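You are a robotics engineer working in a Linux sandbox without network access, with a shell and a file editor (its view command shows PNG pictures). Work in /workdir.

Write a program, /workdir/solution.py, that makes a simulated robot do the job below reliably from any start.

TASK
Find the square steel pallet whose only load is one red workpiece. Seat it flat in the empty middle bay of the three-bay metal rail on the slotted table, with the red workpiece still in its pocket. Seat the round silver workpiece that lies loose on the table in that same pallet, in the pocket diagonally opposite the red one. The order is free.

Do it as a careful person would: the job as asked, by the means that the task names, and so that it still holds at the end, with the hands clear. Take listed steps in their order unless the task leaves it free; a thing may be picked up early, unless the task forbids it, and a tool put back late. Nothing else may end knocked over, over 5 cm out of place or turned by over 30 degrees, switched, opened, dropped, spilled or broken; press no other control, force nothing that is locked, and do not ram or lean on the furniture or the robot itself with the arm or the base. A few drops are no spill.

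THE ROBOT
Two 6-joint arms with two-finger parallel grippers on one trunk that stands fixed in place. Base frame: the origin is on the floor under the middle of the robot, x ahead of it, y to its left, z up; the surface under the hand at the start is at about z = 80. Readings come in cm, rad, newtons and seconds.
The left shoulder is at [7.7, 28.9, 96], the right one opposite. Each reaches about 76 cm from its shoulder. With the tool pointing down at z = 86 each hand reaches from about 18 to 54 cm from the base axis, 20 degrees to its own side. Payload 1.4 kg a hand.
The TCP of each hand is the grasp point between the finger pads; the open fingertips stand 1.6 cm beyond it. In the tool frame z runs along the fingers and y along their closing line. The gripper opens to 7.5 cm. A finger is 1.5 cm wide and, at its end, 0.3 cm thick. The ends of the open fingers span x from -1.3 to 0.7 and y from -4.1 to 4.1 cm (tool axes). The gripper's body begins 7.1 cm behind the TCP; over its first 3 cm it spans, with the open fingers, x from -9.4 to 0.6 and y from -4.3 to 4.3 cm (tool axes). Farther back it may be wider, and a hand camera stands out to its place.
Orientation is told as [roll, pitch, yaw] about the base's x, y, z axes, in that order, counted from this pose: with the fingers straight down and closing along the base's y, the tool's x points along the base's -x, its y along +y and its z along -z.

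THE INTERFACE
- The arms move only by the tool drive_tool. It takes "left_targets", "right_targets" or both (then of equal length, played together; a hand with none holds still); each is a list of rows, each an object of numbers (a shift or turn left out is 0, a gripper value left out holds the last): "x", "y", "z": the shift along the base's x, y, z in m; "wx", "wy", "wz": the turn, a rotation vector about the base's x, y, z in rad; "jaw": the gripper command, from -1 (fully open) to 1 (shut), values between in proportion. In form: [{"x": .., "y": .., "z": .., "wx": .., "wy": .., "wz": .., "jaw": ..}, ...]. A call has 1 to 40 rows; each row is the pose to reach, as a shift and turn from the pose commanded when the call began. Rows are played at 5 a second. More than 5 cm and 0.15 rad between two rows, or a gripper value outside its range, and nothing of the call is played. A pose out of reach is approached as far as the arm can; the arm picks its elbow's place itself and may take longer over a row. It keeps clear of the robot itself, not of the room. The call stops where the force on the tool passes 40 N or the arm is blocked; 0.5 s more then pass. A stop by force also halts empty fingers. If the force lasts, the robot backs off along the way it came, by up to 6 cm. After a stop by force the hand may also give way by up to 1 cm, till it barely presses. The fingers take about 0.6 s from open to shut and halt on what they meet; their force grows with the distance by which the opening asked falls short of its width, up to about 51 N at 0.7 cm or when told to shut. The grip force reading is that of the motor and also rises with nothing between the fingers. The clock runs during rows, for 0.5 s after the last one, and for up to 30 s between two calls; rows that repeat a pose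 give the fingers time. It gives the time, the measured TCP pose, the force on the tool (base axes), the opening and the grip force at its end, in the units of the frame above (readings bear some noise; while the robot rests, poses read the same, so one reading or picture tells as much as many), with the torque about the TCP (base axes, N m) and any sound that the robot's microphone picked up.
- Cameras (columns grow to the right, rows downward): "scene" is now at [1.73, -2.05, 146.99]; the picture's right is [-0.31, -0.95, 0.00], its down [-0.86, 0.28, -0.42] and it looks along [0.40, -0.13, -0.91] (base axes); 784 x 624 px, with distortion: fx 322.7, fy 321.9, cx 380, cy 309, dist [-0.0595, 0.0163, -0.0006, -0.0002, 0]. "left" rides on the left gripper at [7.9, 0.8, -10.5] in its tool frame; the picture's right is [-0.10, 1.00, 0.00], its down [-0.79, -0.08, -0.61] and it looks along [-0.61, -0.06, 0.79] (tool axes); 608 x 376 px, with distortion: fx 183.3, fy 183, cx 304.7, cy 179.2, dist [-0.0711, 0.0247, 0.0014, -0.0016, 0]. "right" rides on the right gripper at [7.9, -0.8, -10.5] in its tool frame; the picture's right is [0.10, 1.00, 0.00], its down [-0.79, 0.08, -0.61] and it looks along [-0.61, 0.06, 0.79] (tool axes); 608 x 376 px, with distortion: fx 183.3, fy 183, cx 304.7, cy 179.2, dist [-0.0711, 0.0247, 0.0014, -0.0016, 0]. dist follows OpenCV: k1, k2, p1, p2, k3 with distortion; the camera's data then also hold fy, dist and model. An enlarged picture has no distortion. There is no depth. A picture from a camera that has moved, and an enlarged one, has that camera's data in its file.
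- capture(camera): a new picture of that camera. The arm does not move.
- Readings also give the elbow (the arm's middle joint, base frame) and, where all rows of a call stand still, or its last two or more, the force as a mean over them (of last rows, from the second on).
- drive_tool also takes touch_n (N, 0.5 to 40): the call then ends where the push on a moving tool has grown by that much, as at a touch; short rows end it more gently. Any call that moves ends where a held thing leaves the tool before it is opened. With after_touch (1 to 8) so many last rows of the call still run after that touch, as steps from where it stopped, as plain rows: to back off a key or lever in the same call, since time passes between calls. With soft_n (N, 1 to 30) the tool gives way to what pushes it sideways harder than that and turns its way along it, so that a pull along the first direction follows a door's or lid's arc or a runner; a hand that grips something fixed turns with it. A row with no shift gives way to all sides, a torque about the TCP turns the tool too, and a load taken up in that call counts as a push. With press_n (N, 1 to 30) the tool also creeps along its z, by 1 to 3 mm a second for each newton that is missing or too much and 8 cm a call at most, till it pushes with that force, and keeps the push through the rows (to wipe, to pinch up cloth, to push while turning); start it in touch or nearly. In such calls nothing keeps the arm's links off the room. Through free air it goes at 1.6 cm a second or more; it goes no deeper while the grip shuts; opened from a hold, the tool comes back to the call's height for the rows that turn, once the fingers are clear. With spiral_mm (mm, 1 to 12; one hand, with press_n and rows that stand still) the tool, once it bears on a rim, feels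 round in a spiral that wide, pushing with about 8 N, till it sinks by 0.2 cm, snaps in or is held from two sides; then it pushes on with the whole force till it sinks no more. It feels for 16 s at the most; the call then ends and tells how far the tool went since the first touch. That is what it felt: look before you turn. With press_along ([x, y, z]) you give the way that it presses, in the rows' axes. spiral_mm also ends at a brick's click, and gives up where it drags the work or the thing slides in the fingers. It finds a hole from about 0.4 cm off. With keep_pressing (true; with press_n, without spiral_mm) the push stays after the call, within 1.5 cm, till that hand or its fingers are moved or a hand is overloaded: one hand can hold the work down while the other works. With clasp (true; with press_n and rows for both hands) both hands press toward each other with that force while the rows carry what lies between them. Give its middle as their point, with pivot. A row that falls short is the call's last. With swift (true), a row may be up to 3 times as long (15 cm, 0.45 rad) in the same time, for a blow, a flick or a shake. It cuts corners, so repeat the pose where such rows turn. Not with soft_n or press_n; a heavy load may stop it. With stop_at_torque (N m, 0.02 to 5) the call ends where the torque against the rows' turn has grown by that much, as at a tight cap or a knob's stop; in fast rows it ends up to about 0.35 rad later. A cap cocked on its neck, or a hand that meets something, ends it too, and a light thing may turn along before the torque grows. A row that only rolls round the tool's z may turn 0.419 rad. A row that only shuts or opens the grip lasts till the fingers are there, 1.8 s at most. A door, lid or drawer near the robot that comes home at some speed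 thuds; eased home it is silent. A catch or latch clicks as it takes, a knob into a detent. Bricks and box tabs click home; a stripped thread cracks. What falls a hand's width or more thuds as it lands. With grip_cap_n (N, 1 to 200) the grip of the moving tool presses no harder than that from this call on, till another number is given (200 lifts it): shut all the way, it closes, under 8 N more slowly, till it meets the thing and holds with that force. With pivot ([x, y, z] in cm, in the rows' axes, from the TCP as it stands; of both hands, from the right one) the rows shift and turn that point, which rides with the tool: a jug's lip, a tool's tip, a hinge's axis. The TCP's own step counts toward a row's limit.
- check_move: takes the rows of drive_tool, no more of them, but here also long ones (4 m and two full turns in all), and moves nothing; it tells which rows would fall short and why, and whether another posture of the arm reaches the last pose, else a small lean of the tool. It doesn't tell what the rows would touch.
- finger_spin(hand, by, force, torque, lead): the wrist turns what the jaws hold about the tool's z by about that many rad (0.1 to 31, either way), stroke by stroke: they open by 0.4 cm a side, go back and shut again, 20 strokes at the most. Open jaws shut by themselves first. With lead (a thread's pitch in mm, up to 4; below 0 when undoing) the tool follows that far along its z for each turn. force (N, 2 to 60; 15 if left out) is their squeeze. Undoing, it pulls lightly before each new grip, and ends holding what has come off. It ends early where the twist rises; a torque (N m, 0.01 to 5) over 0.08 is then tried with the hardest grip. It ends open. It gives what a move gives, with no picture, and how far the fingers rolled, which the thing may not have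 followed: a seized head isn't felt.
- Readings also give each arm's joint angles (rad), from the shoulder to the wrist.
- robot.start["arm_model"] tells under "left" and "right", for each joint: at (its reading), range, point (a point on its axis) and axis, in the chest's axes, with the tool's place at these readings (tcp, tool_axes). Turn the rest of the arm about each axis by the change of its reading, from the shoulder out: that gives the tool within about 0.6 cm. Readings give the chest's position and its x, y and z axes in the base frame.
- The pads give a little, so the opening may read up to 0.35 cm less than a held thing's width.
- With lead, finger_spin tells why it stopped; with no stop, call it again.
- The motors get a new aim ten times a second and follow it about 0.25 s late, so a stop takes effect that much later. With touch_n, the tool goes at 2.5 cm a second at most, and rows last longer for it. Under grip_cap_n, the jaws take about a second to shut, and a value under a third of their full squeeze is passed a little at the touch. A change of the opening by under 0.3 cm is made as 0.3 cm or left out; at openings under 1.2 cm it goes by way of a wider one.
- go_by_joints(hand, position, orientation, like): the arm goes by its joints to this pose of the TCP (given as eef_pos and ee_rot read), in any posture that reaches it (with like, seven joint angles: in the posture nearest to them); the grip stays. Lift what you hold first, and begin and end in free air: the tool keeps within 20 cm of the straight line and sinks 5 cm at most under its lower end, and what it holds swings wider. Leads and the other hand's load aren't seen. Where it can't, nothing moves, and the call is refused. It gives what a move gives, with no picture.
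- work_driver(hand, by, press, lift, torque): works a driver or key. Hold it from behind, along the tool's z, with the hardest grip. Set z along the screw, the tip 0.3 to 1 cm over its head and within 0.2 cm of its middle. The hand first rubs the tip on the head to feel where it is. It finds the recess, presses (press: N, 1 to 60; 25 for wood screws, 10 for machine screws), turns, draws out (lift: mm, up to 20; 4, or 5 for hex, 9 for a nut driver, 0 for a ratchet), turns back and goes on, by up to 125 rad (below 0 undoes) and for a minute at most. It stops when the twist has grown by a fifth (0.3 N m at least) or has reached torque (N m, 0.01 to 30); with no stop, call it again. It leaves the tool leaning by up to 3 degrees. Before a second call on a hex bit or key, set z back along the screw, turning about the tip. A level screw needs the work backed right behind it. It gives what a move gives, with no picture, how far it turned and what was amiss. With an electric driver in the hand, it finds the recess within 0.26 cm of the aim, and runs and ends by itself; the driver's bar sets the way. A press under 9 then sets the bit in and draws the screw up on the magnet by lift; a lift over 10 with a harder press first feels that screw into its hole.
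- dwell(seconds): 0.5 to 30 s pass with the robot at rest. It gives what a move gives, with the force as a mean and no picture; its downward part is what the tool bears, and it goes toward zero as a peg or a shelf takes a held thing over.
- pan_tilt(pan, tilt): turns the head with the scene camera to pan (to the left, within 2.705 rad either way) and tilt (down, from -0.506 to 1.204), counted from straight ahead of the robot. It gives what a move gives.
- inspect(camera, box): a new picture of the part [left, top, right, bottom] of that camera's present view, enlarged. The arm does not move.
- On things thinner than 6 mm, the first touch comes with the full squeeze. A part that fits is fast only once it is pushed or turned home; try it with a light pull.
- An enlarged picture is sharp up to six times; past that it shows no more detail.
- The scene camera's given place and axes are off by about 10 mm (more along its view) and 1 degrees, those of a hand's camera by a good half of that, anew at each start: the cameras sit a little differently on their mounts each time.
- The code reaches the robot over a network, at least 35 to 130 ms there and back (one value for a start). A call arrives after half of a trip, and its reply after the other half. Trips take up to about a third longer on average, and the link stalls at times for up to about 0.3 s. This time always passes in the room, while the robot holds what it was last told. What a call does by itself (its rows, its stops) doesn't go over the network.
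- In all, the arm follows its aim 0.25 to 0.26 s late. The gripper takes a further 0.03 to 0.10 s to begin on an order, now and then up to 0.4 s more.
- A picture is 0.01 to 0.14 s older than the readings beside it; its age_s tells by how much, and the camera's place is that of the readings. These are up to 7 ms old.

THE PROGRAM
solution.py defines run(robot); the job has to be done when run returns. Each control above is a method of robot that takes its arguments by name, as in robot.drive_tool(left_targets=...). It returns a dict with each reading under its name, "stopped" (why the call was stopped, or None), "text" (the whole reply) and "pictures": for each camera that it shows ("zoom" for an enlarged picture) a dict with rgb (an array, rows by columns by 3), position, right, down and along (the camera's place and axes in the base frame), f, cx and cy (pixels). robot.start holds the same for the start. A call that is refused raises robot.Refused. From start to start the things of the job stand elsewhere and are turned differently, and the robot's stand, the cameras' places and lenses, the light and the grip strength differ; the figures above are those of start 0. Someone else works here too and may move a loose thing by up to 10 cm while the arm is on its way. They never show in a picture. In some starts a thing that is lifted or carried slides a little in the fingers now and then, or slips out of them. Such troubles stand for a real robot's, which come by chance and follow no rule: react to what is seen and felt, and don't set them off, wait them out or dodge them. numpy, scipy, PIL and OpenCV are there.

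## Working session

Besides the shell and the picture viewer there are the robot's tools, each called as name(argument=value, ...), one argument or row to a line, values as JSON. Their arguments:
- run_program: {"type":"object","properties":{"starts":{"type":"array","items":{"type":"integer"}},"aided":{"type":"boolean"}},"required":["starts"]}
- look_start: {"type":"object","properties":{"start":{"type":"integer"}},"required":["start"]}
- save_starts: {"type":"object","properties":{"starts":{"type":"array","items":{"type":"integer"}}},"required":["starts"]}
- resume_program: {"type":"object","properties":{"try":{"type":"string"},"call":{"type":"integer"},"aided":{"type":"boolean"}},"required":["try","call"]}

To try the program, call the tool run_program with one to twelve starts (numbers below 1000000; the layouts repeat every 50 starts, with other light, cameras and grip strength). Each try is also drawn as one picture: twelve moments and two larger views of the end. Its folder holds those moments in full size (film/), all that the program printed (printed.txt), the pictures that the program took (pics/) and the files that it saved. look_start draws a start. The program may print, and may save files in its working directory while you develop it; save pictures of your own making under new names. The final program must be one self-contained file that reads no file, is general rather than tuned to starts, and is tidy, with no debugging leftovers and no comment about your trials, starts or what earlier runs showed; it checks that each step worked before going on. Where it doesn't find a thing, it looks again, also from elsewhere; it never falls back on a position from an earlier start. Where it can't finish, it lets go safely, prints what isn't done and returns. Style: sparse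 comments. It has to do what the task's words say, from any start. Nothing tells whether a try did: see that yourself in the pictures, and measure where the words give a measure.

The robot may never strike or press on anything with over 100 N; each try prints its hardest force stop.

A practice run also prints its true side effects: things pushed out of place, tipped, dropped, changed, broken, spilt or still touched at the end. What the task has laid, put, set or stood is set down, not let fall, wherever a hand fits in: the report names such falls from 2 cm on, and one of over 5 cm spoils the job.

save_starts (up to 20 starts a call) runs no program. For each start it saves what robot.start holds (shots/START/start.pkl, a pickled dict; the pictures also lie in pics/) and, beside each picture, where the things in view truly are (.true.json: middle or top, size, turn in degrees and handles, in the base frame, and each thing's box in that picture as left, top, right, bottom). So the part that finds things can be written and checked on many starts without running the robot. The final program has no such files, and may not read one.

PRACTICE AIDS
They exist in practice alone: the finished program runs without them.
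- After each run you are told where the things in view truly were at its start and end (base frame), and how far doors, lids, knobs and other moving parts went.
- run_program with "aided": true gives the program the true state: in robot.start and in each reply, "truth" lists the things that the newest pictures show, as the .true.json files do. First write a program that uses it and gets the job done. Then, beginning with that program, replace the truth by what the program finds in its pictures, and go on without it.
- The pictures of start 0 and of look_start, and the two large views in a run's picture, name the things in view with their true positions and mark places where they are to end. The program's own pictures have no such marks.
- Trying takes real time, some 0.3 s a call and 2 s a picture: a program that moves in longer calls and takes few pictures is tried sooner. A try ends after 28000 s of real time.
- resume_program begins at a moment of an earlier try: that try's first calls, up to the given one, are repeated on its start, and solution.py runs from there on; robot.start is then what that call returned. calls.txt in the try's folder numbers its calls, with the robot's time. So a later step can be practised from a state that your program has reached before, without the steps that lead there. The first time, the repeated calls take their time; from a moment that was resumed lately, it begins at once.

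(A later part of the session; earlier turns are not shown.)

run_program(
  starts=[0,1,3,4,9,16,20,25,29,30,38,21],
  aided=true,
)

```text
start 0: the program ran to its end; ended at 36 s after 39 calls; force stops 0; side effects: none; picture: runs/006_start0/film.png
truly, at the start (base frame, cm): steel pallet three middle [55.0, -9.0, 81.0], turned -90.0 degrees; middle rail bay top [55.0, 3.4, 80.3], turned -90.0 degrees; silver workpiece middle [28.9, -5.9, 81.2], turned -20.0 degrees; front left pocket of pallet three top [52.3, -6.3, 80.6], turned -90.0 degrees; steel pallet two middle [55.0, 15.8, 81.0], turned -90.0 degrees; red workpiece middle [57.7, -11.7, 81.8], turned -90.0 degrees
truly, at the end (base frame, cm): steel pallet three middle [55.0, -9.0, 81.0], turned -90.0 degrees; middle rail bay top [55.0, 3.4, 80.3], turned -90.0 degrees; silver workpiece middle [27.0, -15.1, 81.2], turned -20.0 degrees; front left pocket of pallet three top [52.3, -6.3, 80.6], turned -90.0 degrees; red workpiece middle [57.7, -11.7, 81.8], turned -90.0 degrees; near arm right jaw middle [45.0, -56.9, 81.8], slid to -0.0 (shut -0.4, open 1.7); near arm wrist middle [48.7, -58.7, 86.6], turned to 2.0 degrees (shut -60.0, open 70.0); steel pallet two middle [55.0, 15.8, 81.0], turned -90.0 degrees; near arm left jaw middle [45.0, -60.5, 81.8], slid to -0.0 (shut -0.4, open 1.7); near arm forearm middle [55.8, -58.7, 95.0], turned to 48.0 degrees (shut -30.0, open 60.0); red air valve middle [41.5, -61.9, 75.1], turned to 0.0 degrees (shut 0.0, open 90.0); near arm upper link middle [61.5, -59.7, 95.7], turned to 0.0 degrees (shut -12.0, open 40.0)
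truly, parts that move: near arm right jaw slides from -4 (shut) to 17 (open) mm: -0 at the start, -0 to -0 on the way, -0 at the end; near arm wrist turns from -60 (shut) to 70 (open) degrees: 2 at the start, 2 to 2 on the way, 2 at the end; near arm left jaw slides from -4 (shut) to 17 (open) mm: -0 at the start, -0 to -0 on the way, -0 at the end; near arm forearm turns from -30 (shut) to 60 (open) degrees: 48 at the start, 48 to 48 on the way, 48 at the end; red air valve turns from 0 (shut) to 90 (open) degrees: 0 at the start, 0 to 0 on the way, 0 at the end; near arm upper link turns from -12 (shut) to 40 (open) degrees: 0 at the start, 0 to 0 on the way, 0 at the end
left t 4.7 cmd [ 27.  33. 102.] err [ 0.29  0.12 -0.18] [ 0.5 -0.   0.2] F [ 5.7 -0.4  2.7] w 7.5 0.2 
right t 6.5 cmd [ 27. -33. 102.] err [-0.08 -0.1  -0.3 ] [-0.4  0.7 -0.1] F [-2.6  1.5 -3.7] w 7.5 0.0 
tilt 36
left t 12.3 cmd [46.5 -8.5 96. ] err [-0.05  0.16  0.6 ] [-0.3 -0.3  0.4] F [-9.7  9.3 -3.6] w 7.5 0.1 
left t 13.5 cmd [54.5 -8.5 92. ] err [-1.57 -0.16  2.05] [-0.8 -1.6  0.4] F [-6.8  5.9 -0.9] w 7.5 0.0 
left t 15.6 cmd [54.5 -8.5 89. ] err [-2.19  0.25 -1.35] [2.  2.3 0.2] F [ 6.3 -5.1 -0.4] w 7.5 0.0 
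left t 17.6 cmd [54.5 -8.5 86.8] err [-2.02  0.08 -0.35] [1.1 1.1 0.2] F [10.1 -8.   0.2] w 7.5 0.2 
left t 20.4 cmd [54.5  3.9 86.8] err [-1.88  0.1   0.24] [0.6 0.7 0.4] F [10.  -5.2 -0.2] w 7.5 0.1 
left t 22.6 cmd [54.5  3.9 90. ] err [-2.    0.23 -0.22] [0.7 0.9 0.3] F [-7.2  2.1 -3. ] w 7.5 0.2 
left t 25.4 cmd [54.5 -8.5 89. ] err [-1.82  0.11  1.41] [-0.4 -0.5 -0.4] F [-12.9  11.   -3. ] w 7.5 0.0 
left t 27.6 cmd [54.5 -8.5 93. ] err [-1.67  0.14  1.72] [-1.2 -1.4 -0.4] F [-4.7  3.9  0.4] w 7.5 0.1 
left t 30.0 cmd [28.4 -5.4 93. ] err [-1.61 -0.02  0.8 ] [ 0.3  0.1 -0.5] F [ 3.7 -4.8  0.8] w 7.5 0.0 
left t 30.8 cmd [28.4 -5.4 90. ] err [-1.64 -0.08  1.54] [-0.7 -0.4 -0.4] F [0.5 0.4 3.5] w 7.5 0.1 
left t 33.0 cmd [28.4 -5.4 86.5] err [-1.71 -0.02  1.31] [-0.5 -0.3 -0.3] F [-0.4  0.3  2.6] w 7.5 0.0 
left t 35.7 cmd [28.4 -5.4 96. ] err [-1.79  0.32  0.17] [ 0.7  0.4 -0.4] F [-0.1  1.4 -2.9] w 7.5 0.0

start 1: the program ran to its end; ended at 36 s after 39 calls; force stops 0; side effects: none; picture: runs/006_start1/film.png
truly, at the start (base frame, cm): steel pallet three middle [55.3, -6.4, 81.0], turned 179.0 degrees; middle rail bay top [55.0, 8.4, 80.3], turned -90.0 degrees; silver workpiece middle [42.5, 4.6, 81.2], turned -32.0 degrees; front left pocket of pallet three top [58.1, -3.8, 80.6], turned 179.0 degrees; red workpiece middle [52.5, -9.0, 81.8], turned 179.0 degrees; steel pallet two middle [55.0, 20.8, 81.0], turned -90.0 degrees
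truly, at the end (base frame, cm): steel pallet three middle [55.3, -6.4, 81.0], turned 179.0 degrees; middle rail bay top [55.0, 8.4, 80.3], turned -90.0 degrees; silver workpiece middle [42.5, 4.6, 81.2], turned -32.0 degrees; front left pocket of pallet three top [58.1, -3.8, 80.6], turned 179.0 degrees; red workpiece middle [52.5, -9.0, 81.8], turned 179.0 degrees; steel pallet two middle [55.0, 20.8, 81.0], turned -90.0 degrees
truly, parts that move: near arm right jaw slides from -4 (shut) to 17 (open) mm: -0 at the start, -0 to -0 on the way, -0 at the end; near arm wrist turns from -60 (shut) to 70 (open) degrees: 2 at the start, 2 to 2 on the way, 2 at the end; near arm left jaw slides from -4 (shut) to 17 (open) mm: -0 at the start, -0 to -0 on the way, -0 at the end; near arm forearm turns from -30 (shut) to 60 (open) degrees: 48 at the start, 48 to 48 on the way, 48 at the end; red air valve turns from 0 (shut) to 90 (open) degrees: 0 at the start, 0 to 0 on the way, 0 at the end; near arm upper link turns from -12 (shut) to 40 (open) degrees: 0 at the start, 0 to 0 on the way, 0 at the end; near arm turret turns from -110 (shut) to 12 (open) degrees: 0 at the start, 0 to 0 on the way, 0 at the end
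left t 4.8 cmd [ 27.  33. 102.] err [ 0.32 -0.04 -0.3 ] [0.5 0.1 0.2] F [3.4 0.6 1.8] w 7.49 0.0 
right t 6.8 cmd [ 27. -33. 102.] err [ 0.26  0.09 -0.01] [-0.1 -0.  -0.3] F [3.6 0.9 1. ] w 7.49 0.1 
tilt 36
right t 11.9 cmd [46.8 -6.9 96. ] err [-0.21 -0.58 -0.03] [-0.4  0.4 -0.6] F [-5.5 -2.6 -1.7] w 7.49 0.1 
right t 13.2 cmd [54.8 -6.9 92. ] err [-0.29 -0.01  0.26] [-0.1 -0.2 -0.2] F [-9.9 -3.4 -1.7] w 7.49 0.1 
right t 15.3 cmd [54.8 -6.9 89. ] err [0.01 0.16 0.88] [ 0.1 -0.8 -0.1] F [3.2 1.8 2.3] w 7.49 0.1 
right t 17.4 cmd [54.8 -6.9 86.8] err [-0.15  0.05  0.71] [ 0.  -0.5 -0.1] F [-1.1 -0.8  2.1] w 7.49 0.1 
right t 20.5 cmd [54.5  7.9 86.8] err [0.23 0.01 0.69] [ 0.5 -0.8  0.4] F [-1.3 -1.4  0.7] w 7.49 0.2 
right t 22.8 cmd [54.5  7.9 90. ] err [-0.21 -0.25 -0.17] [-0.4  0.5  0.4] F [ 0.  -0.2 -0.7] w 7.49 0.0 
right t 25.7 cmd [54.8 -6.9 89. ] err [-0.37 -0.   -1.23] [-0.8  1.4 -0.2] F [ 3.5  3.1 -0.8] w 7.49 0.0 
right t 28.0 cmd [54.8 -6.9 93. ] err [-0.09  0.03 -1.13] [-0.6  0.9 -0.2] F [-5.  -1.4 -2.6] w 7.49 0.2 
right t 29.9 cmd [42.   4.1 93. ] err [ 0.1  -0.01 -0.58] [-0.5  0.5  0.5] F [ 4.   3.5 -0.6] w 7.49 0.1 
right t 30.7 cmd [42.   4.1 90. ] err [0.28 0.18 0.79] [ 0.6 -0.7  0.4] F [ 1.7 -0.4  2.9] w 7.49 0.1 
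right t 33.1 cmd [42.   4.1 86.5] err [0.24 0.25 0.78] [ 0.5 -0.5  0.6] F [2.1 0.7 2.1] w 7.49 0.1 
right t 35.8 cmd [42.   4.1 96. ] err [ 0.06 -0.14 -0.9 ] [-0.6  0.6  0.5] F [-3.3 -4.2 -3.1] w 7.49 0.0

start 3: the program ran to its end; ended at 35 s after 39 calls; force stops 0; side effects: none; picture: runs/006_start3/film.png
truly, at the start (base frame, cm): steel pallet three middle [60.0, 1.0, 81.0], turned -90.0 degrees; middle rail bay top [60.0, 13.4, 80.3], turned -90.0 degrees; silver workpiece middle [42.9, 0.3, 81.2], turned -123.0 degrees; front left pocket of pallet three top [57.3, 3.7, 80.6], turned -90.0 degrees; steel pallet two middle [60.0, 25.8, 81.0], turned -90.0 degrees; red workpiece middle [62.7, -1.7, 81.8], turned -90.0 degrees
truly, at the end (base frame, cm): steel pallet three middle [60.0, 1.0, 81.0], turned -90.0 degrees; middle rail bay top [60.0, 13.4, 80.3], turned -90.0 degrees; silver workpiece middle [42.9, 0.3, 81.2], turned -123.0 degrees; front left pocket of pallet three top [57.3, 3.7, 80.6], turned -90.0 degrees; red workpiece middle [62.7, -1.7, 81.8], turned -90.0 degrees; steel pallet two middle [60.0, 25.8, 81.0], turned -90.0 degrees; near arm right jaw middle [50.0, -46.9, 81.8], slid to -0.0 (shut -0.4, open 1.7); near arm wrist middle [53.7, -48.7, 86.6], turned to 2.0 degrees (shut -60.0, open 70.0); near arm left jaw middle [50.0, -50.5, 81.8], slid to -0.0 (shut -0.4, open 1.7); near arm forearm middle [60.8, -48.7, 95.0], turned to 48.0 degrees (shut -30.0, open 60.0); red air valve middle [46.5, -51.9, 75.1], turned to 0.0 degrees (shut 0.0, open 90.0); near arm upper link middle [66.5, -49.7, 95.7], turned to 0.0 degrees (shut -12.0, open 40.0)
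truly, parts that move: near arm right jaw slides from -4 (shut) to 17 (open) mm: -0 at the start, -0 to -0 on the way, -0 at the end; near arm wrist turns from -60 (shut) to 70 (open) degrees: 2 at the start, 2 to 2 on the way, 2 at the end; near arm left jaw slides from -4 (shut) to 17 (open) mm: -0 at the start, -0 to -0 on the way, -0 at the end; near arm forearm turns from -30 (shut) to 60 (open) degrees: 48 at the start, 48 to 48 on the way, 48 at the end; red air valve turns from 0 (shut) to 90 (open) degrees: 0 at the start, 0 to 0 on the way, 0 at the end; near arm upper link turns from -12 (shut) to 40 (open) degrees: 0 at the start, 0 to 0 on the way, 0 at the end
left t 4.5 cmd [ 27.  33. 102.] err [ 0.44  0.23 -0.15] [ 0.5 -0.1  0.1] F [ 2.5 -0.6  1.4] w 7.51 0.1 
right t 6.7 cmd [ 27. -33. 102.] err [-0.1   0.05 -0.01] [-0.5  0.2 -0.1] F [-4.   1.  -2.5] w 7.51 0.1 
tilt 34
left t 11.9 cmd [51.53  1.47 96.  ] err [-0.03  0.22  0.34] [ 0.1 -0.2  0.6] F [-11.    7.   -4.5] w 7.51 0.0 
left t 13.2 cmd [59.53  1.47 92.  ] err [-1.14 -0.13  2.06] [-0.7 -2.   0.5] F [-6.2  1.7  0.5] w 7.51 0.2 
left t 15.3 cmd [59.53  1.47 89.  ] err [-1.72  0.16 -0.33] [1.  1.3 0.5] F [13.2 -6.5  0.7] w 7.51 0.1 
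left t 17.3 cmd [59.53  1.47 86.8 ] err [-1.61  0.07  0.01] [0.8 0.8 0.5] F [13.3 -6.6  1.2] w 7.51 0.1 
left t 20.1 cmd [59.53 13.87 86.8 ] err [-1.67  0.12  0.09] [0.6 1.1 0.4] F [ 7.6 -2.2  0.7] w 7.51 0.0 
left t 22.4 cmd [59.53 13.87 90.  ] err [-1.74  0.17 -0.34] [0.7 1.  0.6] F [-0.2  0.1 -2.3] w 7.51 0.2 
left t 25.3 cmd [59.53  1.47 89.  ] err [-1.67  0.22  0.88] [-0.1 -0.1 -0.1] F [-15.6   6.5  -2.8] w 7.51 0.1 
left t 27.5 cmd [59.53  1.47 93.  ] err [-1.42 -0.02  1.18] [-0.8 -1.5 -0.2] F [-6.1  3.9 -0.1] w 7.51 0.1 
left t 29.3 cmd [42.43  0.77 93.  ] err [-1.55  0.4  -0.51] [ 1.   1.3 -0.1] F [ 8.5 -5.9  0.5] w 7.51 0.0 
left t 30.1 cmd [42.43  0.77 90.  ] err [-1.38  0.14 -0.01] [ 0.4  0.5 -0.1] F [ 4.4 -4.4  1.8] w 7.51 0.0 
left t 32.4 cmd [42.43  0.77 86.5 ] err [-1.32 -0.01  0.86] [-0.5 -0.5 -0.2] F [0.3 1.  3.3] w 7.51 0.1 
left t 35.0 cmd [42.43  0.77 96.  ] err [-1.63  0.19 -0.83] [ 0.6  0.8 -0.2] F [-0.4  0.8 -2.6] w 7.51 0.1

start 4: the program ran to its end; ended at 37 s after 39 calls; force stops 0; side effects: none; picture: runs/006_start4/film.png
truly, at the start (base frame, cm): steel pallet three middle [65.0, -4.0, 81.0], turned -90.0 degrees; middle rail bay top [65.0, 8.4, 80.3], turned -90.0 degrees; silver workpiece middle [41.7, -4.5, 81.2], turned 30.0 degrees; front left pocket of pallet three top [62.3, -1.3, 80.6], turned -90.0 degrees; red workpiece middle [67.7, -6.7, 81.8], turned -90.0 degrees
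truly, at the end (base frame, cm): steel pallet three middle [65.0, -4.0, 81.0], turned -90.0 degrees; middle rail bay top [65.0, 8.4, 80.3], turned -90.0 degrees; silver workpiece middle [46.5, -7.3, 81.2], turned 31.0 degrees; front left pocket of pallet three top [62.3, -1.3, 80.6], turned -90.0 degrees; red workpiece middle [67.7, -6.7, 81.8], turned -90.0 degrees; steel pallet two middle [65.0, 20.8, 81.0], turned -90.0 degrees; near arm wrist middle [58.7, -53.7, 86.6], turned to 2.0 degrees (shut -60.0, open 70.0); near arm left jaw middle [55.0, -55.5, 81.8], slid to -0.0 (shut -0.4, open 1.7); red air valve middle [51.5, -56.9, 75.1], turned to 0.0 degrees (shut 0.0, open 90.0); near arm forearm middle [65.8, -53.7, 95.0], turned to 48.0 degrees (shut -30.0, open 60.0)
truly, parts that move: near arm right jaw slides from -4 (shut) to 17 (open) mm: -0 at the start, -0 to -0 on the way, -0 at the end; near arm wrist turns from -60 (shut) to 70 (open) degrees: 2 at the start, 2 to 2 on the way, 2 at the end; near arm left jaw slides from -4 (shut) to 17 (open) mm: -0 at the start, -0 to -0 on the way, -0 at the end; red air valve turns from 0 (shut) to 90 (open) degrees: 0 at the start, 0 to 0 on the way, 0 at the end; near arm forearm turns from -30 (shut) to 60 (open) degrees: 48 at the start, 48 to 48 on the way, 48 at the end
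left t 4.9 cmd [ 27.  33. 102.] err [-0.14  0.24 -0.01] [ 0.7 -0.2  0.2] F [-3.4 -0.9 -3.4] w 7.51 0.0 
right t 6.9 cmd [ 27. -33. 102.] err [ 0.04 -0.01 -0.17] [-0.3  0.3 -0.1] F [2.4 1.1 1.1] w 7.51 0.0 
tilt 52
left t 12.8 cmd [56.33 -3.33 96.  ] err [-0.16  0.53  0.29] [0.2 0.2 0.7] F [-6.1  4.1 -1.1] w 7.51 0.2 
left t 14.1 cmd [64.33 -3.33 92.  ] err [-0.13 -0.02  0.56] [-0.3 -0.4  0.5] F [-9.9  5.  -1.5] w 7.51 0.0 
left t 16.1 cmd [64.33 -3.33 89.  ] err [-0.31  0.12 -1.37] [0.8 1.7 0.5] F [-1.1 -0.2 -1.1] w 7.51 0.0 
left t 18.3 cmd [64.33 -3.33 86.8 ] err [-0.27  0.11 -1.06] [0.5 1.1 0.5] F [ 1.4 -1.2 -0.3] w 7.51 0.1 
left t 21.1 cmd [64.33  9.07 86.8 ] err [-0.08  0.08 -0.84] [0.3 1.2 0.5] F [ 8.9 -3.7 -0.3] w 7.51 0.1 
left t 23.4 cmd [64.33  9.07 90.  ] err [-0.13  0.16 -1.24] [0.4 1.2 0.6] F [ 0.7  0.  -2.9] w 7.51 0.0 
left t 26.4 cmd [64.33 -3.33 89.  ] err [0.21 0.11 0.76] [-0.5 -0.9 -0.2] F [ 0.2 -1.   0.5] w 7.51 0.0 
left t 28.8 cmd [64.33 -3.33 93.  ] err [-0.02  0.13  0.53] [-0.3 -0.8 -0.2] F [-3.   3.1  1.6] w 7.51 0.0 
left t 31.0 cmd [41.15 -3.95 93.  ] err [ 0.31 -0.25 -0.29] [-0.   0.2 -0.1] F [ 4.6 -3.7  0. ] w 7.51 0.1 
left t 31.8 cmd [41.15 -3.95 90.  ] err [ 0.17 -0.26  0.73] [-0.8 -0.6 -0.2] F [ 2.8 -1.8  1.5] w 7.51 0.0 
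left t 34.1 cmd [41.15 -3.95 86.5 ] err [ 0.22 -0.18  0.57] [-0.5 -0.3 -0.1] F [ 0.9 -0.4  1.8] w 7.51 0.2 
left t 36.8 cmd [41.15 -3.95 96.  ] err [-0.03  0.09 -0.87] [ 0.4  0.7 -0.2] F [-1.3  1.4 -3.1] w 7.51 0.0

start 9: the program ran to its end; ended at 34 s after 39 calls; force stops 0; side effects: none; picture: runs/006_start9/film.png
truly, at the start (base frame, cm): steel pallet three middle [55.0, -9.0, 81.0], turned -90.0 degrees; middle rail bay top [55.0, 3.4, 80.3], turned -90.0 degrees; silver workpiece middle [26.5, 5.4, 81.2], turned 155.0 degrees; front left pocket of pallet three top [52.3, -6.3, 80.6], turned -90.0 degrees; near arm right jaw middle [45.0, -56.9, 81.8], slid to -0.0 (shut -0.4, open 1.7); near arm wrist middle [48.7, -58.7, 86.6], turned to 2.0 degrees (shut -60.0, open 70.0); near arm left jaw middle [45.0, -60.5, 81.8], slid to -0.0 (shut -0.4, open 1.7); red air valve middle [41.5, -61.9, 75.1], turned to 0.0 degrees (shut 0.0, open 90.0); near arm forearm middle [55.8, -58.7, 95.0], turned to 48.0 degrees (shut -30.0, open 60.0); steel pallet two middle [55.0, 15.8, 81.0], turned -90.0 degrees; near arm upper link middle [61.5, -59.7, 95.7], turned to 0.0 degrees (shut -12.0, open 40.0); near arm turret middle [62.6, -58.4, 87.1], turned to 0.0 degrees (shut -110.0, open 12.0); red workpiece middle [57.7, -11.7, 81.8], turned -90.0 degrees
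truly, at the end (base frame, cm): steel pallet three middle [55.0, -9.0, 81.0], turned -90.0 degrees; middle rail bay top [55.0, 3.4, 80.3], turned -90.0 degrees; silver workpiece middle [26.5, 5.4, 81.2], turned 155.0 degrees; front left pocket of pallet three top [52.3, -6.3, 80.6], turned -90.0 degrees; steel pallet two middle [55.0, 15.8, 81.0], turned -90.0 degrees; near arm right jaw middle [45.0, -56.9, 81.8], slid to -0.0 (shut -0.4, open 1.7); near arm wrist middle [48.7, -58.7, 86.6], turned to 2.0 degrees (shut -60.0, open 70.0); near arm left jaw middle [45.0, -60.5, 81.8], slid to -0.0 (shut -0.4, open 1.7); near arm forearm middle [55.8, -58.7, 95.0], turned to 48.0 degrees (shut -30.0, open 60.0); red workpiece middle [57.7, -11.7, 81.8], turned -90.0 degrees; red air valve middle [41.5, -61.9, 75.1], turned to 0.0 degrees (shut 0.0, open 90.0); near arm upper link middle [61.5, -59.7, 95.7], turned to 0.0 degrees (shut -12.0, open 40.0)
truly, parts that move: near arm right jaw slides from -4 (shut) to 17 (open) mm: -0 at the start, -0 to -0 on the way, -0 at the end; near arm wrist turns from -60 (shut) to 70 (open) degrees: 2 at the start, 2 to 2 on the way, 2 at the end; near arm left jaw slides from -4 (shut) to 17 (open) mm: -0 at the start, -0 to -0 on the way, -0 at the end; red air valve turns from 0 (shut) to 90 (open) degrees: 0 at the start, 0 to 0 on the way, 0 at the end; near arm forearm turns from -30 (shut) to 60 (open) degrees: 48 at the start, 48 to 48 on the way, 48 at the end; near arm upper link turns from -12 (shut) to 40 (open) degrees: 0 at the start, 0 to 0 on the way, 0 at the end; near arm turret turns from -110 (shut) to 12 (open) degrees: 0 at the start, 0 to 0 on the way, 0 at the end
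left t 4.7 cmd [ 27.  33. 102.] err [0.12 0.1  0.03] [0.4 0.2 0.2] F [-3.5 -1.6 -2.4] w 7.49 0.1 
right t 6.2 cmd [ 27. -33. 102.] err [-0.09  0.16 -0.16] [0.6 0.7 0.2] F [-1.5 -0.3 -2.7] w 7.49 0.0 
tilt 36
left t 11.6 cmd [46.5 -8.5 96. ] err [-0.1   0.48  0.2 ] [-0.1  0.1  0.6] F [-8.8  8.4 -2.7] w 7.49 0.0 
left t 12.8 cmd [54.5 -8.5 92. ] err [-1.3   0.07  1.68] [-1.1 -1.3  0.4] F [-7.1  5.4 -1.8] w 7.49 0.1 
left t 14.7 cmd [54.5 -8.5 89. ] err [-1.94  0.59 -0.87] [1.6 1.9 0.5] F [ 13.6 -12.   -0.2] w 7.49 0.0 
left t 16.6 cmd [54.5 -8.5 86.8] err [-1.8   0.49 -0.21] [0.8 0.9 0.5] F [11.4 -9.2  0.7] w 7.49 0.1 
left t 19.2 cmd [54.5  3.9 86.8] err [-1.79  0.02  0.13] [0.4 0.7 0.4] F [ 7.1 -4.2  0.4] w 7.49 0.0 
left t 21.3 cmd [54.5  3.9 90. ] err [-1.88  0.23 -0.35] [0.5 0.9 0.5] F [ 4.6 -3.  -2.2] w 7.49 0.1 
left t 24.0 cmd [54.5 -8.5 89. ] err [-1.5   0.17  1.27] [-0.6 -0.7 -0.3] F [-13.1   9.9  -2.4] w 7.49 0.0 
left t 26.1 cmd [54.5 -8.5 93. ] err [-1.64  0.2   0.13] [-0.4 -0.4 -0.2] F [-6.5  6.5 -3.2] w 7.49 0.1 
left t 28.9 cmd [26.   5.9 93. ] err [-1.34 -0.42  0.2 ] [-0.4 -0.3 -0.1] F [ 4.1 -3.9  1.5] w 7.49 0.1 
left t 29.7 cmd [26.   5.9 90. ] err [-1.44 -0.21  0.54] [-0.4 -0.3 -0. ] F [-0.3 -0.3  3.3] w 7.49 0.0 
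left t 31.8 cmd [26.   5.9 86.5] err [-1.72 -0.04  0.44] [-0.4 -0.3 -0.1] F [ 1.  -0.2  2.2] w 7.49 0.1 
left t 34.3 cmd [26.   5.9 96. ] err [-1.69  0.29 -0.46] [0.4 0.4 0. ] F [ 0.1 -0.1 -4.5] w 7.49 0.1

start 16: the program ran to its end; ended at 33 s after 39 calls; force stops 0; side effects: none; picture: runs/006_start16/film.png
truly, at the start (base frame, cm): steel pallet three middle [55.0, -8.5, 81.0], turned -177.0 degrees; middle rail bay top [55.0, 3.4, 80.3], turned -90.0 degrees; silver workpiece middle [30.9, -3.1, 81.2], turned 175.0 degrees; front left pocket of pallet three top [57.6, -5.7, 80.6], turned -177.0 degrees; red workpiece middle [52.5, -11.4, 81.8], turned -177.0 degrees; steel pallet two middle [55.0, 15.8, 81.0], turned -90.0 degrees
truly, at the end (base frame, cm): steel pallet three middle [55.0, -8.5, 81.0], turned -177.0 degrees; middle rail bay top [55.0, 3.4, 80.3], turned -90.0 degrees; silver workpiece middle [30.9, -3.1, 81.2], turned 175.0 degrees; front left pocket of pallet three top [57.6, -5.7, 80.6], turned -177.0 degrees; red workpiece middle [52.5, -11.4, 81.8], turned -177.0 degrees; steel pallet two middle [55.0, 15.8, 81.0], turned -90.0 degrees
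truly, parts that move: near arm right jaw slides from -4 (shut) to 17 (open) mm: -0 at the start, -0 to -0 on the way, -0 at the end; near arm wrist turns from -60 (shut) to 70 (open) degrees: 2 at the start, 2 to 2 on the way, 2 at the end; near arm left jaw slides from -4 (shut) to 17 (open) mm: -0 at the start, -0 to -0 on the way, -0 at the end; near arm forearm turns from -30 (shut) to 60 (open) degrees: 48 at the start, 48 to 48 on the way, 48 at the end; red air valve turns from 0 (shut) to 90 (open) degrees: 0 at the start, 0 to 0 on the way, 0 at the end; near arm upper link turns from -12 (shut) to 40 (open) degrees: 0 at the start, 0 to 0 on the way, 0 at the end
left t 4.6 cmd [ 27.  33. 102.] err [-0.12 -0.02  0.12] [ 0.8 -0.3  0.1] F [-2.4 -1.4 -1.4] w 7.49 0.0 
right t 6.4 cmd [ 27. -33. 102.] err [-0.03 -0.03 -0.28] [-0.4  0.7 -0.2] F [ 0.4  0.5 -1.8] w 7.49 0.0 
tilt 30
right t 10.8 cmd [46.58 -8.92 96.  ] err [-0.2  -0.18  0.19] [-0.2  0.1 -0.5] F [-7.1 -3.9 -2.5] w 7.49 0.1 
right t 12.0 cmd [54.58 -8.92 92.  ] err [-0.08  0.03  0.37] [ 0.  -0.7 -0.1] F [-11.6  -3.5  -2.7] w 7.49 0.0 
right t 13.9 cmd [54.58 -8.92 89.  ] err [0.06 0.08 0.81] [ 0.  -0.8 -0.1] F [2.6 0.3 3.4] w 7.49 0.0 
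right t 15.8 cmd [54.58 -8.92 86.8 ] err [0.1  0.16 0.74] [ 0.  -0.7 -0.1] F [ 0.7 -0.2  3. ] w 7.49 0.0 
right t 18.3 cmd [54.58  2.98 86.8 ] err [ 0.09 -0.08  0.52] [ 0.3 -0.4  0.4] F [-12.2  -8.4  -2.3] w 7.49 0.1 
right t 20.4 cmd [54.58  2.98 90.  ] err [0.04 0.03 0.67] [ 0.4 -0.6  0.5] F [-4.3 -3.7 -0.5] w 7.49 0.0 
right t 22.9 cmd [54.58 -8.92 89.  ] err [-0.12  0.03 -0.63] [-0.5  0.7 -0.1] F [10.8  4.3  1.4] w 7.49 0.0 
right t 24.9 cmd [54.58 -8.92 93.  ] err [-0.09 -0.05 -1.11] [-0.7  1.1 -0.2] F [ 0.3  0.6 -3.6] w 7.49 0.1 
right t 27.4 cmd [30.48 -3.52 93.  ] err [ 0.05  0.08 -0.21] [-0.3  0.3  0.5] F [5.2 4.6 1.7] w 7.49 0.1 
right t 28.2 cmd [30.48 -3.52 90.  ] err [0.1  0.15 0.5 ] [ 0.5 -0.3  0.4] F [ 0.3 -0.9  3. ] w 7.49 0.0 
right t 30.2 cmd [30.48 -3.52 86.5 ] err [0.08 0.2  0.46] [ 0.5 -0.3  0.3] F [0.5 0.1 2. ] w 7.49 0.0 
right t 32.7 cmd [30.48 -3.52 96.  ] err [-0.16 -0.2  -0.6 ] [-0.6  0.6  0.3] F [ 0.6  0.1 -2.1] w 7.49 0.0

start 20: the program ran to its end; ended at 34 s after 39 calls; force stops 0; side effects: none; picture: runs/006_start20/film.png
truly, at the start (base frame, cm): steel pallet three middle [55.2, 1.5, 81.0], turned -180.0 degrees; middle rail bay top [55.0, 13.4, 80.3], turned -90.0 degrees; silver workpiece middle [42.4, 8.9, 81.2], turned -125.0 degrees; front left pocket of pallet three top [57.9, 4.2, 80.6], turned -180.0 degrees; red workpiece middle [52.7, -1.2, 81.8], turned -180.0 degrees; steel pallet two middle [55.0, 25.8, 81.0], turned -90.0 degrees; near arm right jaw middle [45.0, -46.9, 81.8], slid to -0.0 (shut -0.4, open 1.7); near arm wrist middle [48.7, -48.7, 86.6], turned to 2.0 degrees (shut -60.0, open 70.0)
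truly, at the end (base frame, cm): steel pallet three middle [55.2, 1.5, 81.0], turned -180.0 degrees; middle rail bay top [55.0, 13.4, 80.3], turned -90.0 degrees; silver workpiece middle [42.4, 8.9, 81.2], turned -125.0 degrees; front left pocket of pallet three top [57.9, 4.2, 80.6], turned -180.0 degrees; red workpiece middle [52.7, -1.2, 81.8], turned -180.0 degrees; steel pallet two middle [55.0, 25.8, 81.0], turned -90.0 degrees
truly, parts that move: near arm right jaw slides from -4 (shut) to 17 (open) mm: -0 at the start, -0 to -0 on the way, -0 at the end; near arm wrist turns from -60 (shut) to 70 (open) degrees: 2 at the start, 2 to 2 on the way, 2 at the end; near arm left jaw slides from -4 (shut) to 17 (open) mm: -0 at the start, -0 to -0 on the way, -0 at the end; near arm forearm turns from -30 (shut) to 60 (open) degrees: 48 at the start, 48 to 48 on the way, 48 at the end; red air valve turns from 0 (shut) to 90 (open) degrees: 0 at the start, 0 to 0 on the way, 0 at the end; near arm upper link turns from -12 (shut) to 40 (open) degrees: 0 at the start, 0 to 0 on the way, 0 at the end; near arm turret turns from -110 (shut) to 12 (open) degrees: 0 at the start, 0 to 0 on the way, 0 at the end
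left t 3.9 cmd [ 27.  33. 102.] err [ 0.34 -0.07 -0.08] [ 0.3 -0.1  0.1] F [ 3.8 -0.8  3.3] w 7.5 0.1 
right t 6.1 cmd [ 27. -33. 102.] err [ 0.26 -0.16 -0.07] [-0.5  0.1 -0.2] F [ 0.5  1.  -0.4] w 7.5 0.1 
tilt 44
right t 11.4 cmd [46.61  0.91 96.  ] err [-0.12 -0.26  0.05] [-0.2  0.3 -0.5] F [-8.  -5.7 -3. ] w 7.5 0.1 
right t 12.7 cmd [54.61  0.91 92.  ] err [-0.03  0.15  0.45] [ 0.2 -0.4 -0.1] F [-11.4  -5.6  -0.8] w 7.5 0.1 
right t 14.7 cmd [54.61  0.91 89.  ] err [0.22 0.29 1.04] [ 0.3 -0.5 -0.1] F [-1.3  0.5  2. ] w 7.5 0.0 
right t 16.8 cmd [54.61  0.91 86.8 ] err [0.13 0.14 0.96] [ 0.1 -0.3 -0.1] F [-0.6  0.4  2.1] w 7.5 0.0 
right t 19.6 cmd [54.41 12.81 86.8 ] err [0.2  0.25 1.1 ] [ 0.7 -0.9  0.6] F [-8.2 -7.   0.4] w 7.5 0.0 
right t 21.9 cmd [54.41 12.81 90.  ] err [0.13 0.04 0.32] [ 0.3 -0.4  0.5] F [1.6 0.3 0.2] w 7.5 0.0 
right t 24.6 cmd [54.61  0.91 89.  ] err [-0.45 -0.2  -1.34] [-1.   1.7 -0.1] F [ 2.5  1.3 -1.4] w 7.5 0.1 
right t 26.9 cmd [54.61  0.91 93.  ] err [-0.1  -0.12 -1.03] [-0.6  0.9 -0.2] F [-2.5 -1.2 -3.3] w 7.5 0.1 
right t 28.5 cmd [41.85  8.35 93.  ] err [ 0.13  0.01 -0.53] [-0.4  0.4  0.5] F [-1.4 -2.6 -1.2] w 7.5 0.1 
right t 29.3 cmd [41.85  8.35 90.  ] err [0.15 0.17 1.  ] [ 0.6 -0.5  0.5] F [1.5 1.1 3.8] w 7.5 0.0 
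right t 31.6 cmd [41.85  8.35 86.5 ] err [0.11 0.07 0.85] [ 0.4 -0.4  0.4] F [0.1 0.2 1.8] w 7.5 0.0 
right t 34.2 cmd [41.85  8.35 96.  ] err [-0.02 -0.06 -0.95] [-0.7  0.7  0.5] F [-1.1 -1.6 -3. ] w 7.5 0.1

start 25: the program ran to its end; ended at 36 s after 39 calls; force stops 0; side effects: none; picture: runs/006_start25/film.png
truly, at the start (base frame, cm): steel pallet three middle [55.0, 1.0, 81.0], turned -90.0 degrees; middle rail bay top [55.0, 13.4, 80.3], turned -90.0 degrees; silver workpiece middle [27.1, 13.3, 81.2], turned -86.0 degrees; front left pocket of pallet three top [52.3, 3.7, 80.6], turned -90.0 degrees; steel pallet two middle [55.0, 25.8, 81.0], turned -90.0 degrees; red workpiece middle [57.7, -1.7, 81.8], turned -90.0 degrees
truly, at the end (base frame, cm): steel pallet three middle [55.0, 1.0, 81.0], turned -90.0 degrees; middle rail bay top [55.0, 13.4, 80.3], turned -90.0 degrees; silver workpiece middle [27.1, 13.3, 81.2], turned -86.0 degrees; front left pocket of pallet three top [52.3, 3.7, 80.6], turned -90.0 degrees; near arm right jaw middle [45.0, -46.9, 81.8], slid to -0.0 (shut -0.4, open 1.7); near arm wrist middle [48.8, -48.7, 86.6], turned to 2.0 degrees (shut -60.0, open 70.0); near arm left jaw middle [45.0, -50.5, 81.8], slid to -0.0 (shut -0.4, open 1.7); near arm forearm middle [55.8, -48.7, 95.0], turned to 48.0 degrees (shut -30.0, open 60.0); red air valve middle [41.5, -51.8, 75.1], turned to 0.0 degrees (shut 0.0, open 90.0); steel pallet two middle [55.0, 25.8, 81.0], turned -90.0 degrees; near arm upper link middle [61.5, -49.7, 95.7], turned to 0.0 degrees (shut -12.0, open 40.0); red workpiece middle [57.7, -1.7, 81.8], turned -90.0 degrees; near arm turret middle [62.6, -48.3, 87.1],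 turned to 0.0 degrees (shut -110.0, open 12.0)
truly, parts that move: near arm right jaw slides from -4 (shut) to 17 (open) mm: -0 at the start, -0 to -0 on the way, -0 at the end; near arm wrist turns from -60 (shut) to 70 (open) degrees: 2 at the start, 2 to 2 on the way, 2 at the end; near arm left jaw slides from -4 (shut) to 17 (open) mm: -0 at the start, -0 to -0 on the way, -0 at the end; near arm forearm turns from -30 (shut) to 60 (open) degrees: 48 at the start, 48 to 48 on the way, 48 at the end; red air valve turns from 0 (shut) to 90 (open) degrees: 0 at the start, 0 to 0 on the way, 0 at the end; near arm upper link turns from -12 (shut) to 40 (open) degrees: 0 at the start, 0 to 0 on the way, 0 at the end; near arm turret turns from -110 (shut) to 12 (open) degrees: 0 at the start, 0 to 0 on the way, 0 at the end
left t 4.0 cmd [ 27.  33. 102.] err [0.29 0.02 0.05] [ 0.3 -0.3  0.2] F [ 2.6 -0.6  1.7] w 7.49 0.1 
right t 6.4 cmd [ 27. -33. 102.] err [ 0.   -0.16 -0.42] [-0.6 -0.3 -0.1] F [-4.1 -0.2 -3. ] w 7.49 0.0 
tilt 24
left t 11.6 cmd [46.65  1.35 96.  ] err [-0.15  0.3   0.28] [0.  0.2 0.7] F [ 3.5 -3.2  2.1] w 7.49 0.0 
left t 12.8 cmd [54.65  1.35 92.  ] err [-1.99  0.18  0.52] [0.6 0.6 0.3] F [-1.  -0.9 -0.1] w 7.49 0.1 
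left t 14.9 cmd [54.65  1.35 89.  ] err [-1.5   0.    0.88] [-0.2 -0.9  0.2] F [ 5.4 -3.5  0.3] w 7.49 0.0 
left t 17.0 cmd [54.65  1.35 86.8 ] err [-1.55  0.07  1.64] [-0.4 -1.1  0.2] F [ 1.8 -2.5  2.1] w 7.49 0.1 
left t 20.1 cmd [54.65 13.75 86.8 ] err [-1.71  0.01 -0.03] [0.4 0.6 0.3] F [ 6.6 -2.6 -0.3] w 7.49 0.0 
left t 22.4 cmd [54.65 13.75 90.  ] err [-1.76  0.06 -0.37] [0.5 0.8 0.5] F [ 4.3 -1.4 -1.3] w 7.49 0.1 
left t 25.3 cmd [54.65  1.35 89.  ] err [-1.41 -0.1   1.45] [-0.7 -0.8 -0.2] F [-11.2   6.   -2.2] w 7.49 0.2 
left t 27.7 cmd [54.65  1.35 93.  ] err [-1.62 -0.04 -0.4 ] [-0.2 -0.  -0.3] F [1.4 0.1 0.3] w 7.49 0.0 
left t 30.6 cmd [26.75 13.65 93.  ] err [-1.49 -0.12 -0.37] [-0.7 -0.5 -0.3] F [ 4.3 -2.2  1.9] w 7.49 0.1 
left t 31.4 cmd [26.75 13.65 90.  ] err [-1.82  0.12 -0.11] [-0.5 -0.2 -0.2] F [-0.1 -1.4  1.6] w 7.49 0.1 
left t 33.7 cmd [26.75 13.65 86.5 ] err [-1.81  0.06  0.05] [-0.4 -0.2 -0.1] F [-0.2 -0.1  1.6] w 7.49 0.1 
left t 36.4 cmd [26.75 13.65 96.  ] err [-1.88  0.3  -0.64] [ 0.   0.3 -0.2] F [ 1.1  1.2 -2.6] w 7.49 0.1

start 29: the program ran to its end; ended at 33 s after 39 calls; force stops 0; side effects: none; picture: runs/006_start29/film.png
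truly, at the start (base frame, cm): steel pallet three middle [60.0, -4.0, 81.0], turned -90.0 degrees; middle rail bay top [60.0, 8.4, 80.3], turned -90.0 degrees; silver workpiece middle [48.4, 11.8, 81.2], turned 108.0 degrees; front left pocket of pallet three top [57.3, -1.3, 80.6], turned -90.0 degrees; near arm right jaw middle [50.0, -51.9, 81.8], slid to -0.0 (shut -0.4, open 1.7); near arm wrist middle [53.8, -53.7, 86.6], turned to 2.0 degrees (shut -60.0, open 70.0); near arm left jaw middle [50.0, -55.5, 81.8], slid to -0.0 (shut -0.4, open 1.7); red air valve middle [46.5, -56.8, 75.1], turned to 0.0 degrees (shut 0.0, open 90.0); near arm forearm middle [60.8, -53.7, 95.0], turned to 48.0 degrees (shut -30.0, open 60.0); steel pallet two middle [60.0, 20.8, 81.0], turned -90.0 degrees; near arm upper link middle [66.5, -54.7, 95.7], turned to 0.0 degrees (shut -12.0, open 40.0); near arm turret middle [67.6, -53.3, 87.1], turned to 0.0 degrees (shut -110.0, open 12.0); red workpiece middle [62.7, -6.7, 81.8], turned -90.0 degrees
truly, at the end (base frame, cm): steel pallet three middle [60.0, -4.0, 81.0], turned -90.0 degrees; middle rail bay top [60.0, 8.4, 80.3], turned -90.0 degrees; silver workpiece middle [48.4, 11.8, 81.2], turned 108.0 degrees; front left pocket of pallet three top [57.3, -1.3, 80.6], turned -90.0 degrees; steel pallet two middle [60.0, 20.8, 81.0], turned -90.0 degrees; red workpiece middle [62.7, -6.7, 81.8], turned -90.0 degrees; near arm right jaw middle [50.0, -51.9, 81.8], slid to -0.0 (shut -0.4, open 1.7); near arm wrist middle [53.8, -53.7, 86.6], turned to 2.0 degrees (shut -60.0, open 70.0); near arm left jaw middle [50.0, -55.5, 81.8], slid to -0.0 (shut -0.4, open 1.7); near arm forearm middle [60.8, -53.7, 95.0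], turned to 48.0 degrees (shut -30.0, open 60.0); red air valve middle [46.5, -56.8, 75.1], turned to 0.0 degrees (shut 0.0, open 90.0)
truly, parts that move: near arm right jaw slides from -4 (shut) to 17 (open) mm: -0 at the start, -0 to -0 on the way, -0 at the end; near arm wrist turns from -60 (shut) to 70 (open) degrees: 2 at the start, 2 to 2 on the way, 2 at the end; near arm left jaw slides from -4 (shut) to 17 (open) mm: -0 at the start, -0 to -0 on the way, -0 at the end; red air valve turns from 0 (shut) to 90 (open) degrees: 0 at the start, 0 to 0 on the way, 0 at the end; near arm forearm turns from -30 (shut) to 60 (open) degrees: 48 at the start, 48 to 48 on the way, 48 at the end; near arm upper link turns from -12 (shut) to 40 (open) degrees: 0 at the start, 0 to 0 on the way, 0 at the end; near arm turret turns from -110 (shut) to 12 (open) degrees: 0 at the start, 0 to 0 on the way, 0 at the end
left t 4.2 cmd [ 27.  33. 102.] err [ 0.11  0.22 -0.15] [0.4 0.2 0.2] F [ 1.9 -1.2 -0.7] w 7.49 0.0 
right t 5.8 cmd [ 27. -33. 102.] err [-0.03 -0.21 -0.06] [ 0.2  0.7 -0. ] F [ 2.3 -1.3  0.6] w 7.49 0.0 
tilt 40
left t 11.0 cmd [51.45 -3.45 96.  ] err [-0.13  0.44  0.28] [0.1 0.  0.8] F [-10.2   7.9  -3.8] w 7.49 0.0 
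left t 12.2 cmd [59.45 -3.45 92.  ] err [-0.95 -0.1   1.5 ] [-0.4 -1.   0.5] F [-1.9  0.6  0.8] w 7.49 0.1 
left t 14.1 cmd [59.45 -3.45 89.  ] err [-1.27  0.16 -0.43] [0.7 1.1 0.5] F [15.  -9.1  0.6] w 7.49 0.1 
left t 16.0 cmd [59.45 -3.45 86.8 ] err [-1.24  0.15 -0.08] [0.6 0.7 0.5] F [ 9.3 -6.6  1.4] w 7.49 0.0 
left t 18.7 cmd [59.45  8.95 86.8 ] err [-1.15  0.17 -0.32] [0.5 1.  0.6] F [ 2.7 -1.4 -0.7] w 7.49 0.0 
left t 20.8 cmd [59.45  8.95 90.  ] err [-1.25  0.23 -0.49] [0.5 0.8 0.5] F [ 0.3 -1.  -2.5] w 7.49 0.0 
left t 23.7 cmd [59.45 -3.45 89.  ] err [-0.92  0.09  1.17] [-0.4 -0.7 -0.2] F [-12.6   8.8  -1.9] w 7.49 0.1 
left t 26.0 cmd [59.45 -3.45 93.  ] err [-1.12  0.13  1.17] [-0.6 -0.9 -0.3] F [-3.1  2.5  1.4] w 7.49 0.0 
left t 28.0 cmd [47.85 12.35 93.  ] err [-1.09 -0.12  0.39] [0.4 0.6 0.5] F [ 7.6 -3.8  0.3] w 7.49 0.1 
left t 28.8 cmd [47.85 12.35 90.  ] err [-1.18 -0.1   1.47] [-0.1 -0.8  0.4] F [ 1.  -0.3  3.6] w 7.49 0.1 
left t 30.8 cmd [47.85 12.35 86.5 ] err [-1.15 -0.1   1.24] [ 0.  -0.4  0.5] F [-0.4 -1.4  2.3] w 7.49 0.1 
left t 33.3 cmd [47.85 12.35 96.  ] err [-1.18  0.11 -0.15] [0.4 0.7 0.4] F [ 1.9 -1.3 -2.7] w 7.49 0.0

start 30: the program ran to its end; ended at 33 s after 39 calls; force stops 0; side effects: none; picture: runs/006_start30/film.png
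truly, at the start (base frame, cm): steel pallet three middle [54.9, -5.7, 81.0], turned 180.0 degrees; middle rail bay top [55.0, 8.4, 80.3], turned -90.0 degrees; silver workpiece middle [34.4, -8.6, 81.2], turned -53.0 degrees; front left pocket of pallet three top [57.6, -3.0, 80.6], turned 180.0 degrees; red workpiece middle [52.2, -8.4, 81.8], turned 180.0 degrees; steel pallet two middle [55.0, 20.8, 81.0], turned -90.0 degrees; near arm right jaw middle [45.0, -51.9, 81.8], slid to -0.0 (shut -0.4, open 1.7)
truly, at the end (base frame, cm): steel pallet three middle [54.9, -5.7, 81.0], turned 180.0 degrees; middle rail bay top [55.0, 8.4, 80.3], turned -90.0 degrees; silver workpiece middle [34.4, -8.6, 81.2], turned -53.0 degrees; front left pocket of pallet three top [57.6, -3.0, 80.6], turned 180.0 degrees; red workpiece middle [52.2, -8.4, 81.8], turned 180.0 degrees; steel pallet two middle [55.0, 20.8, 81.0], turned -90.0 degrees
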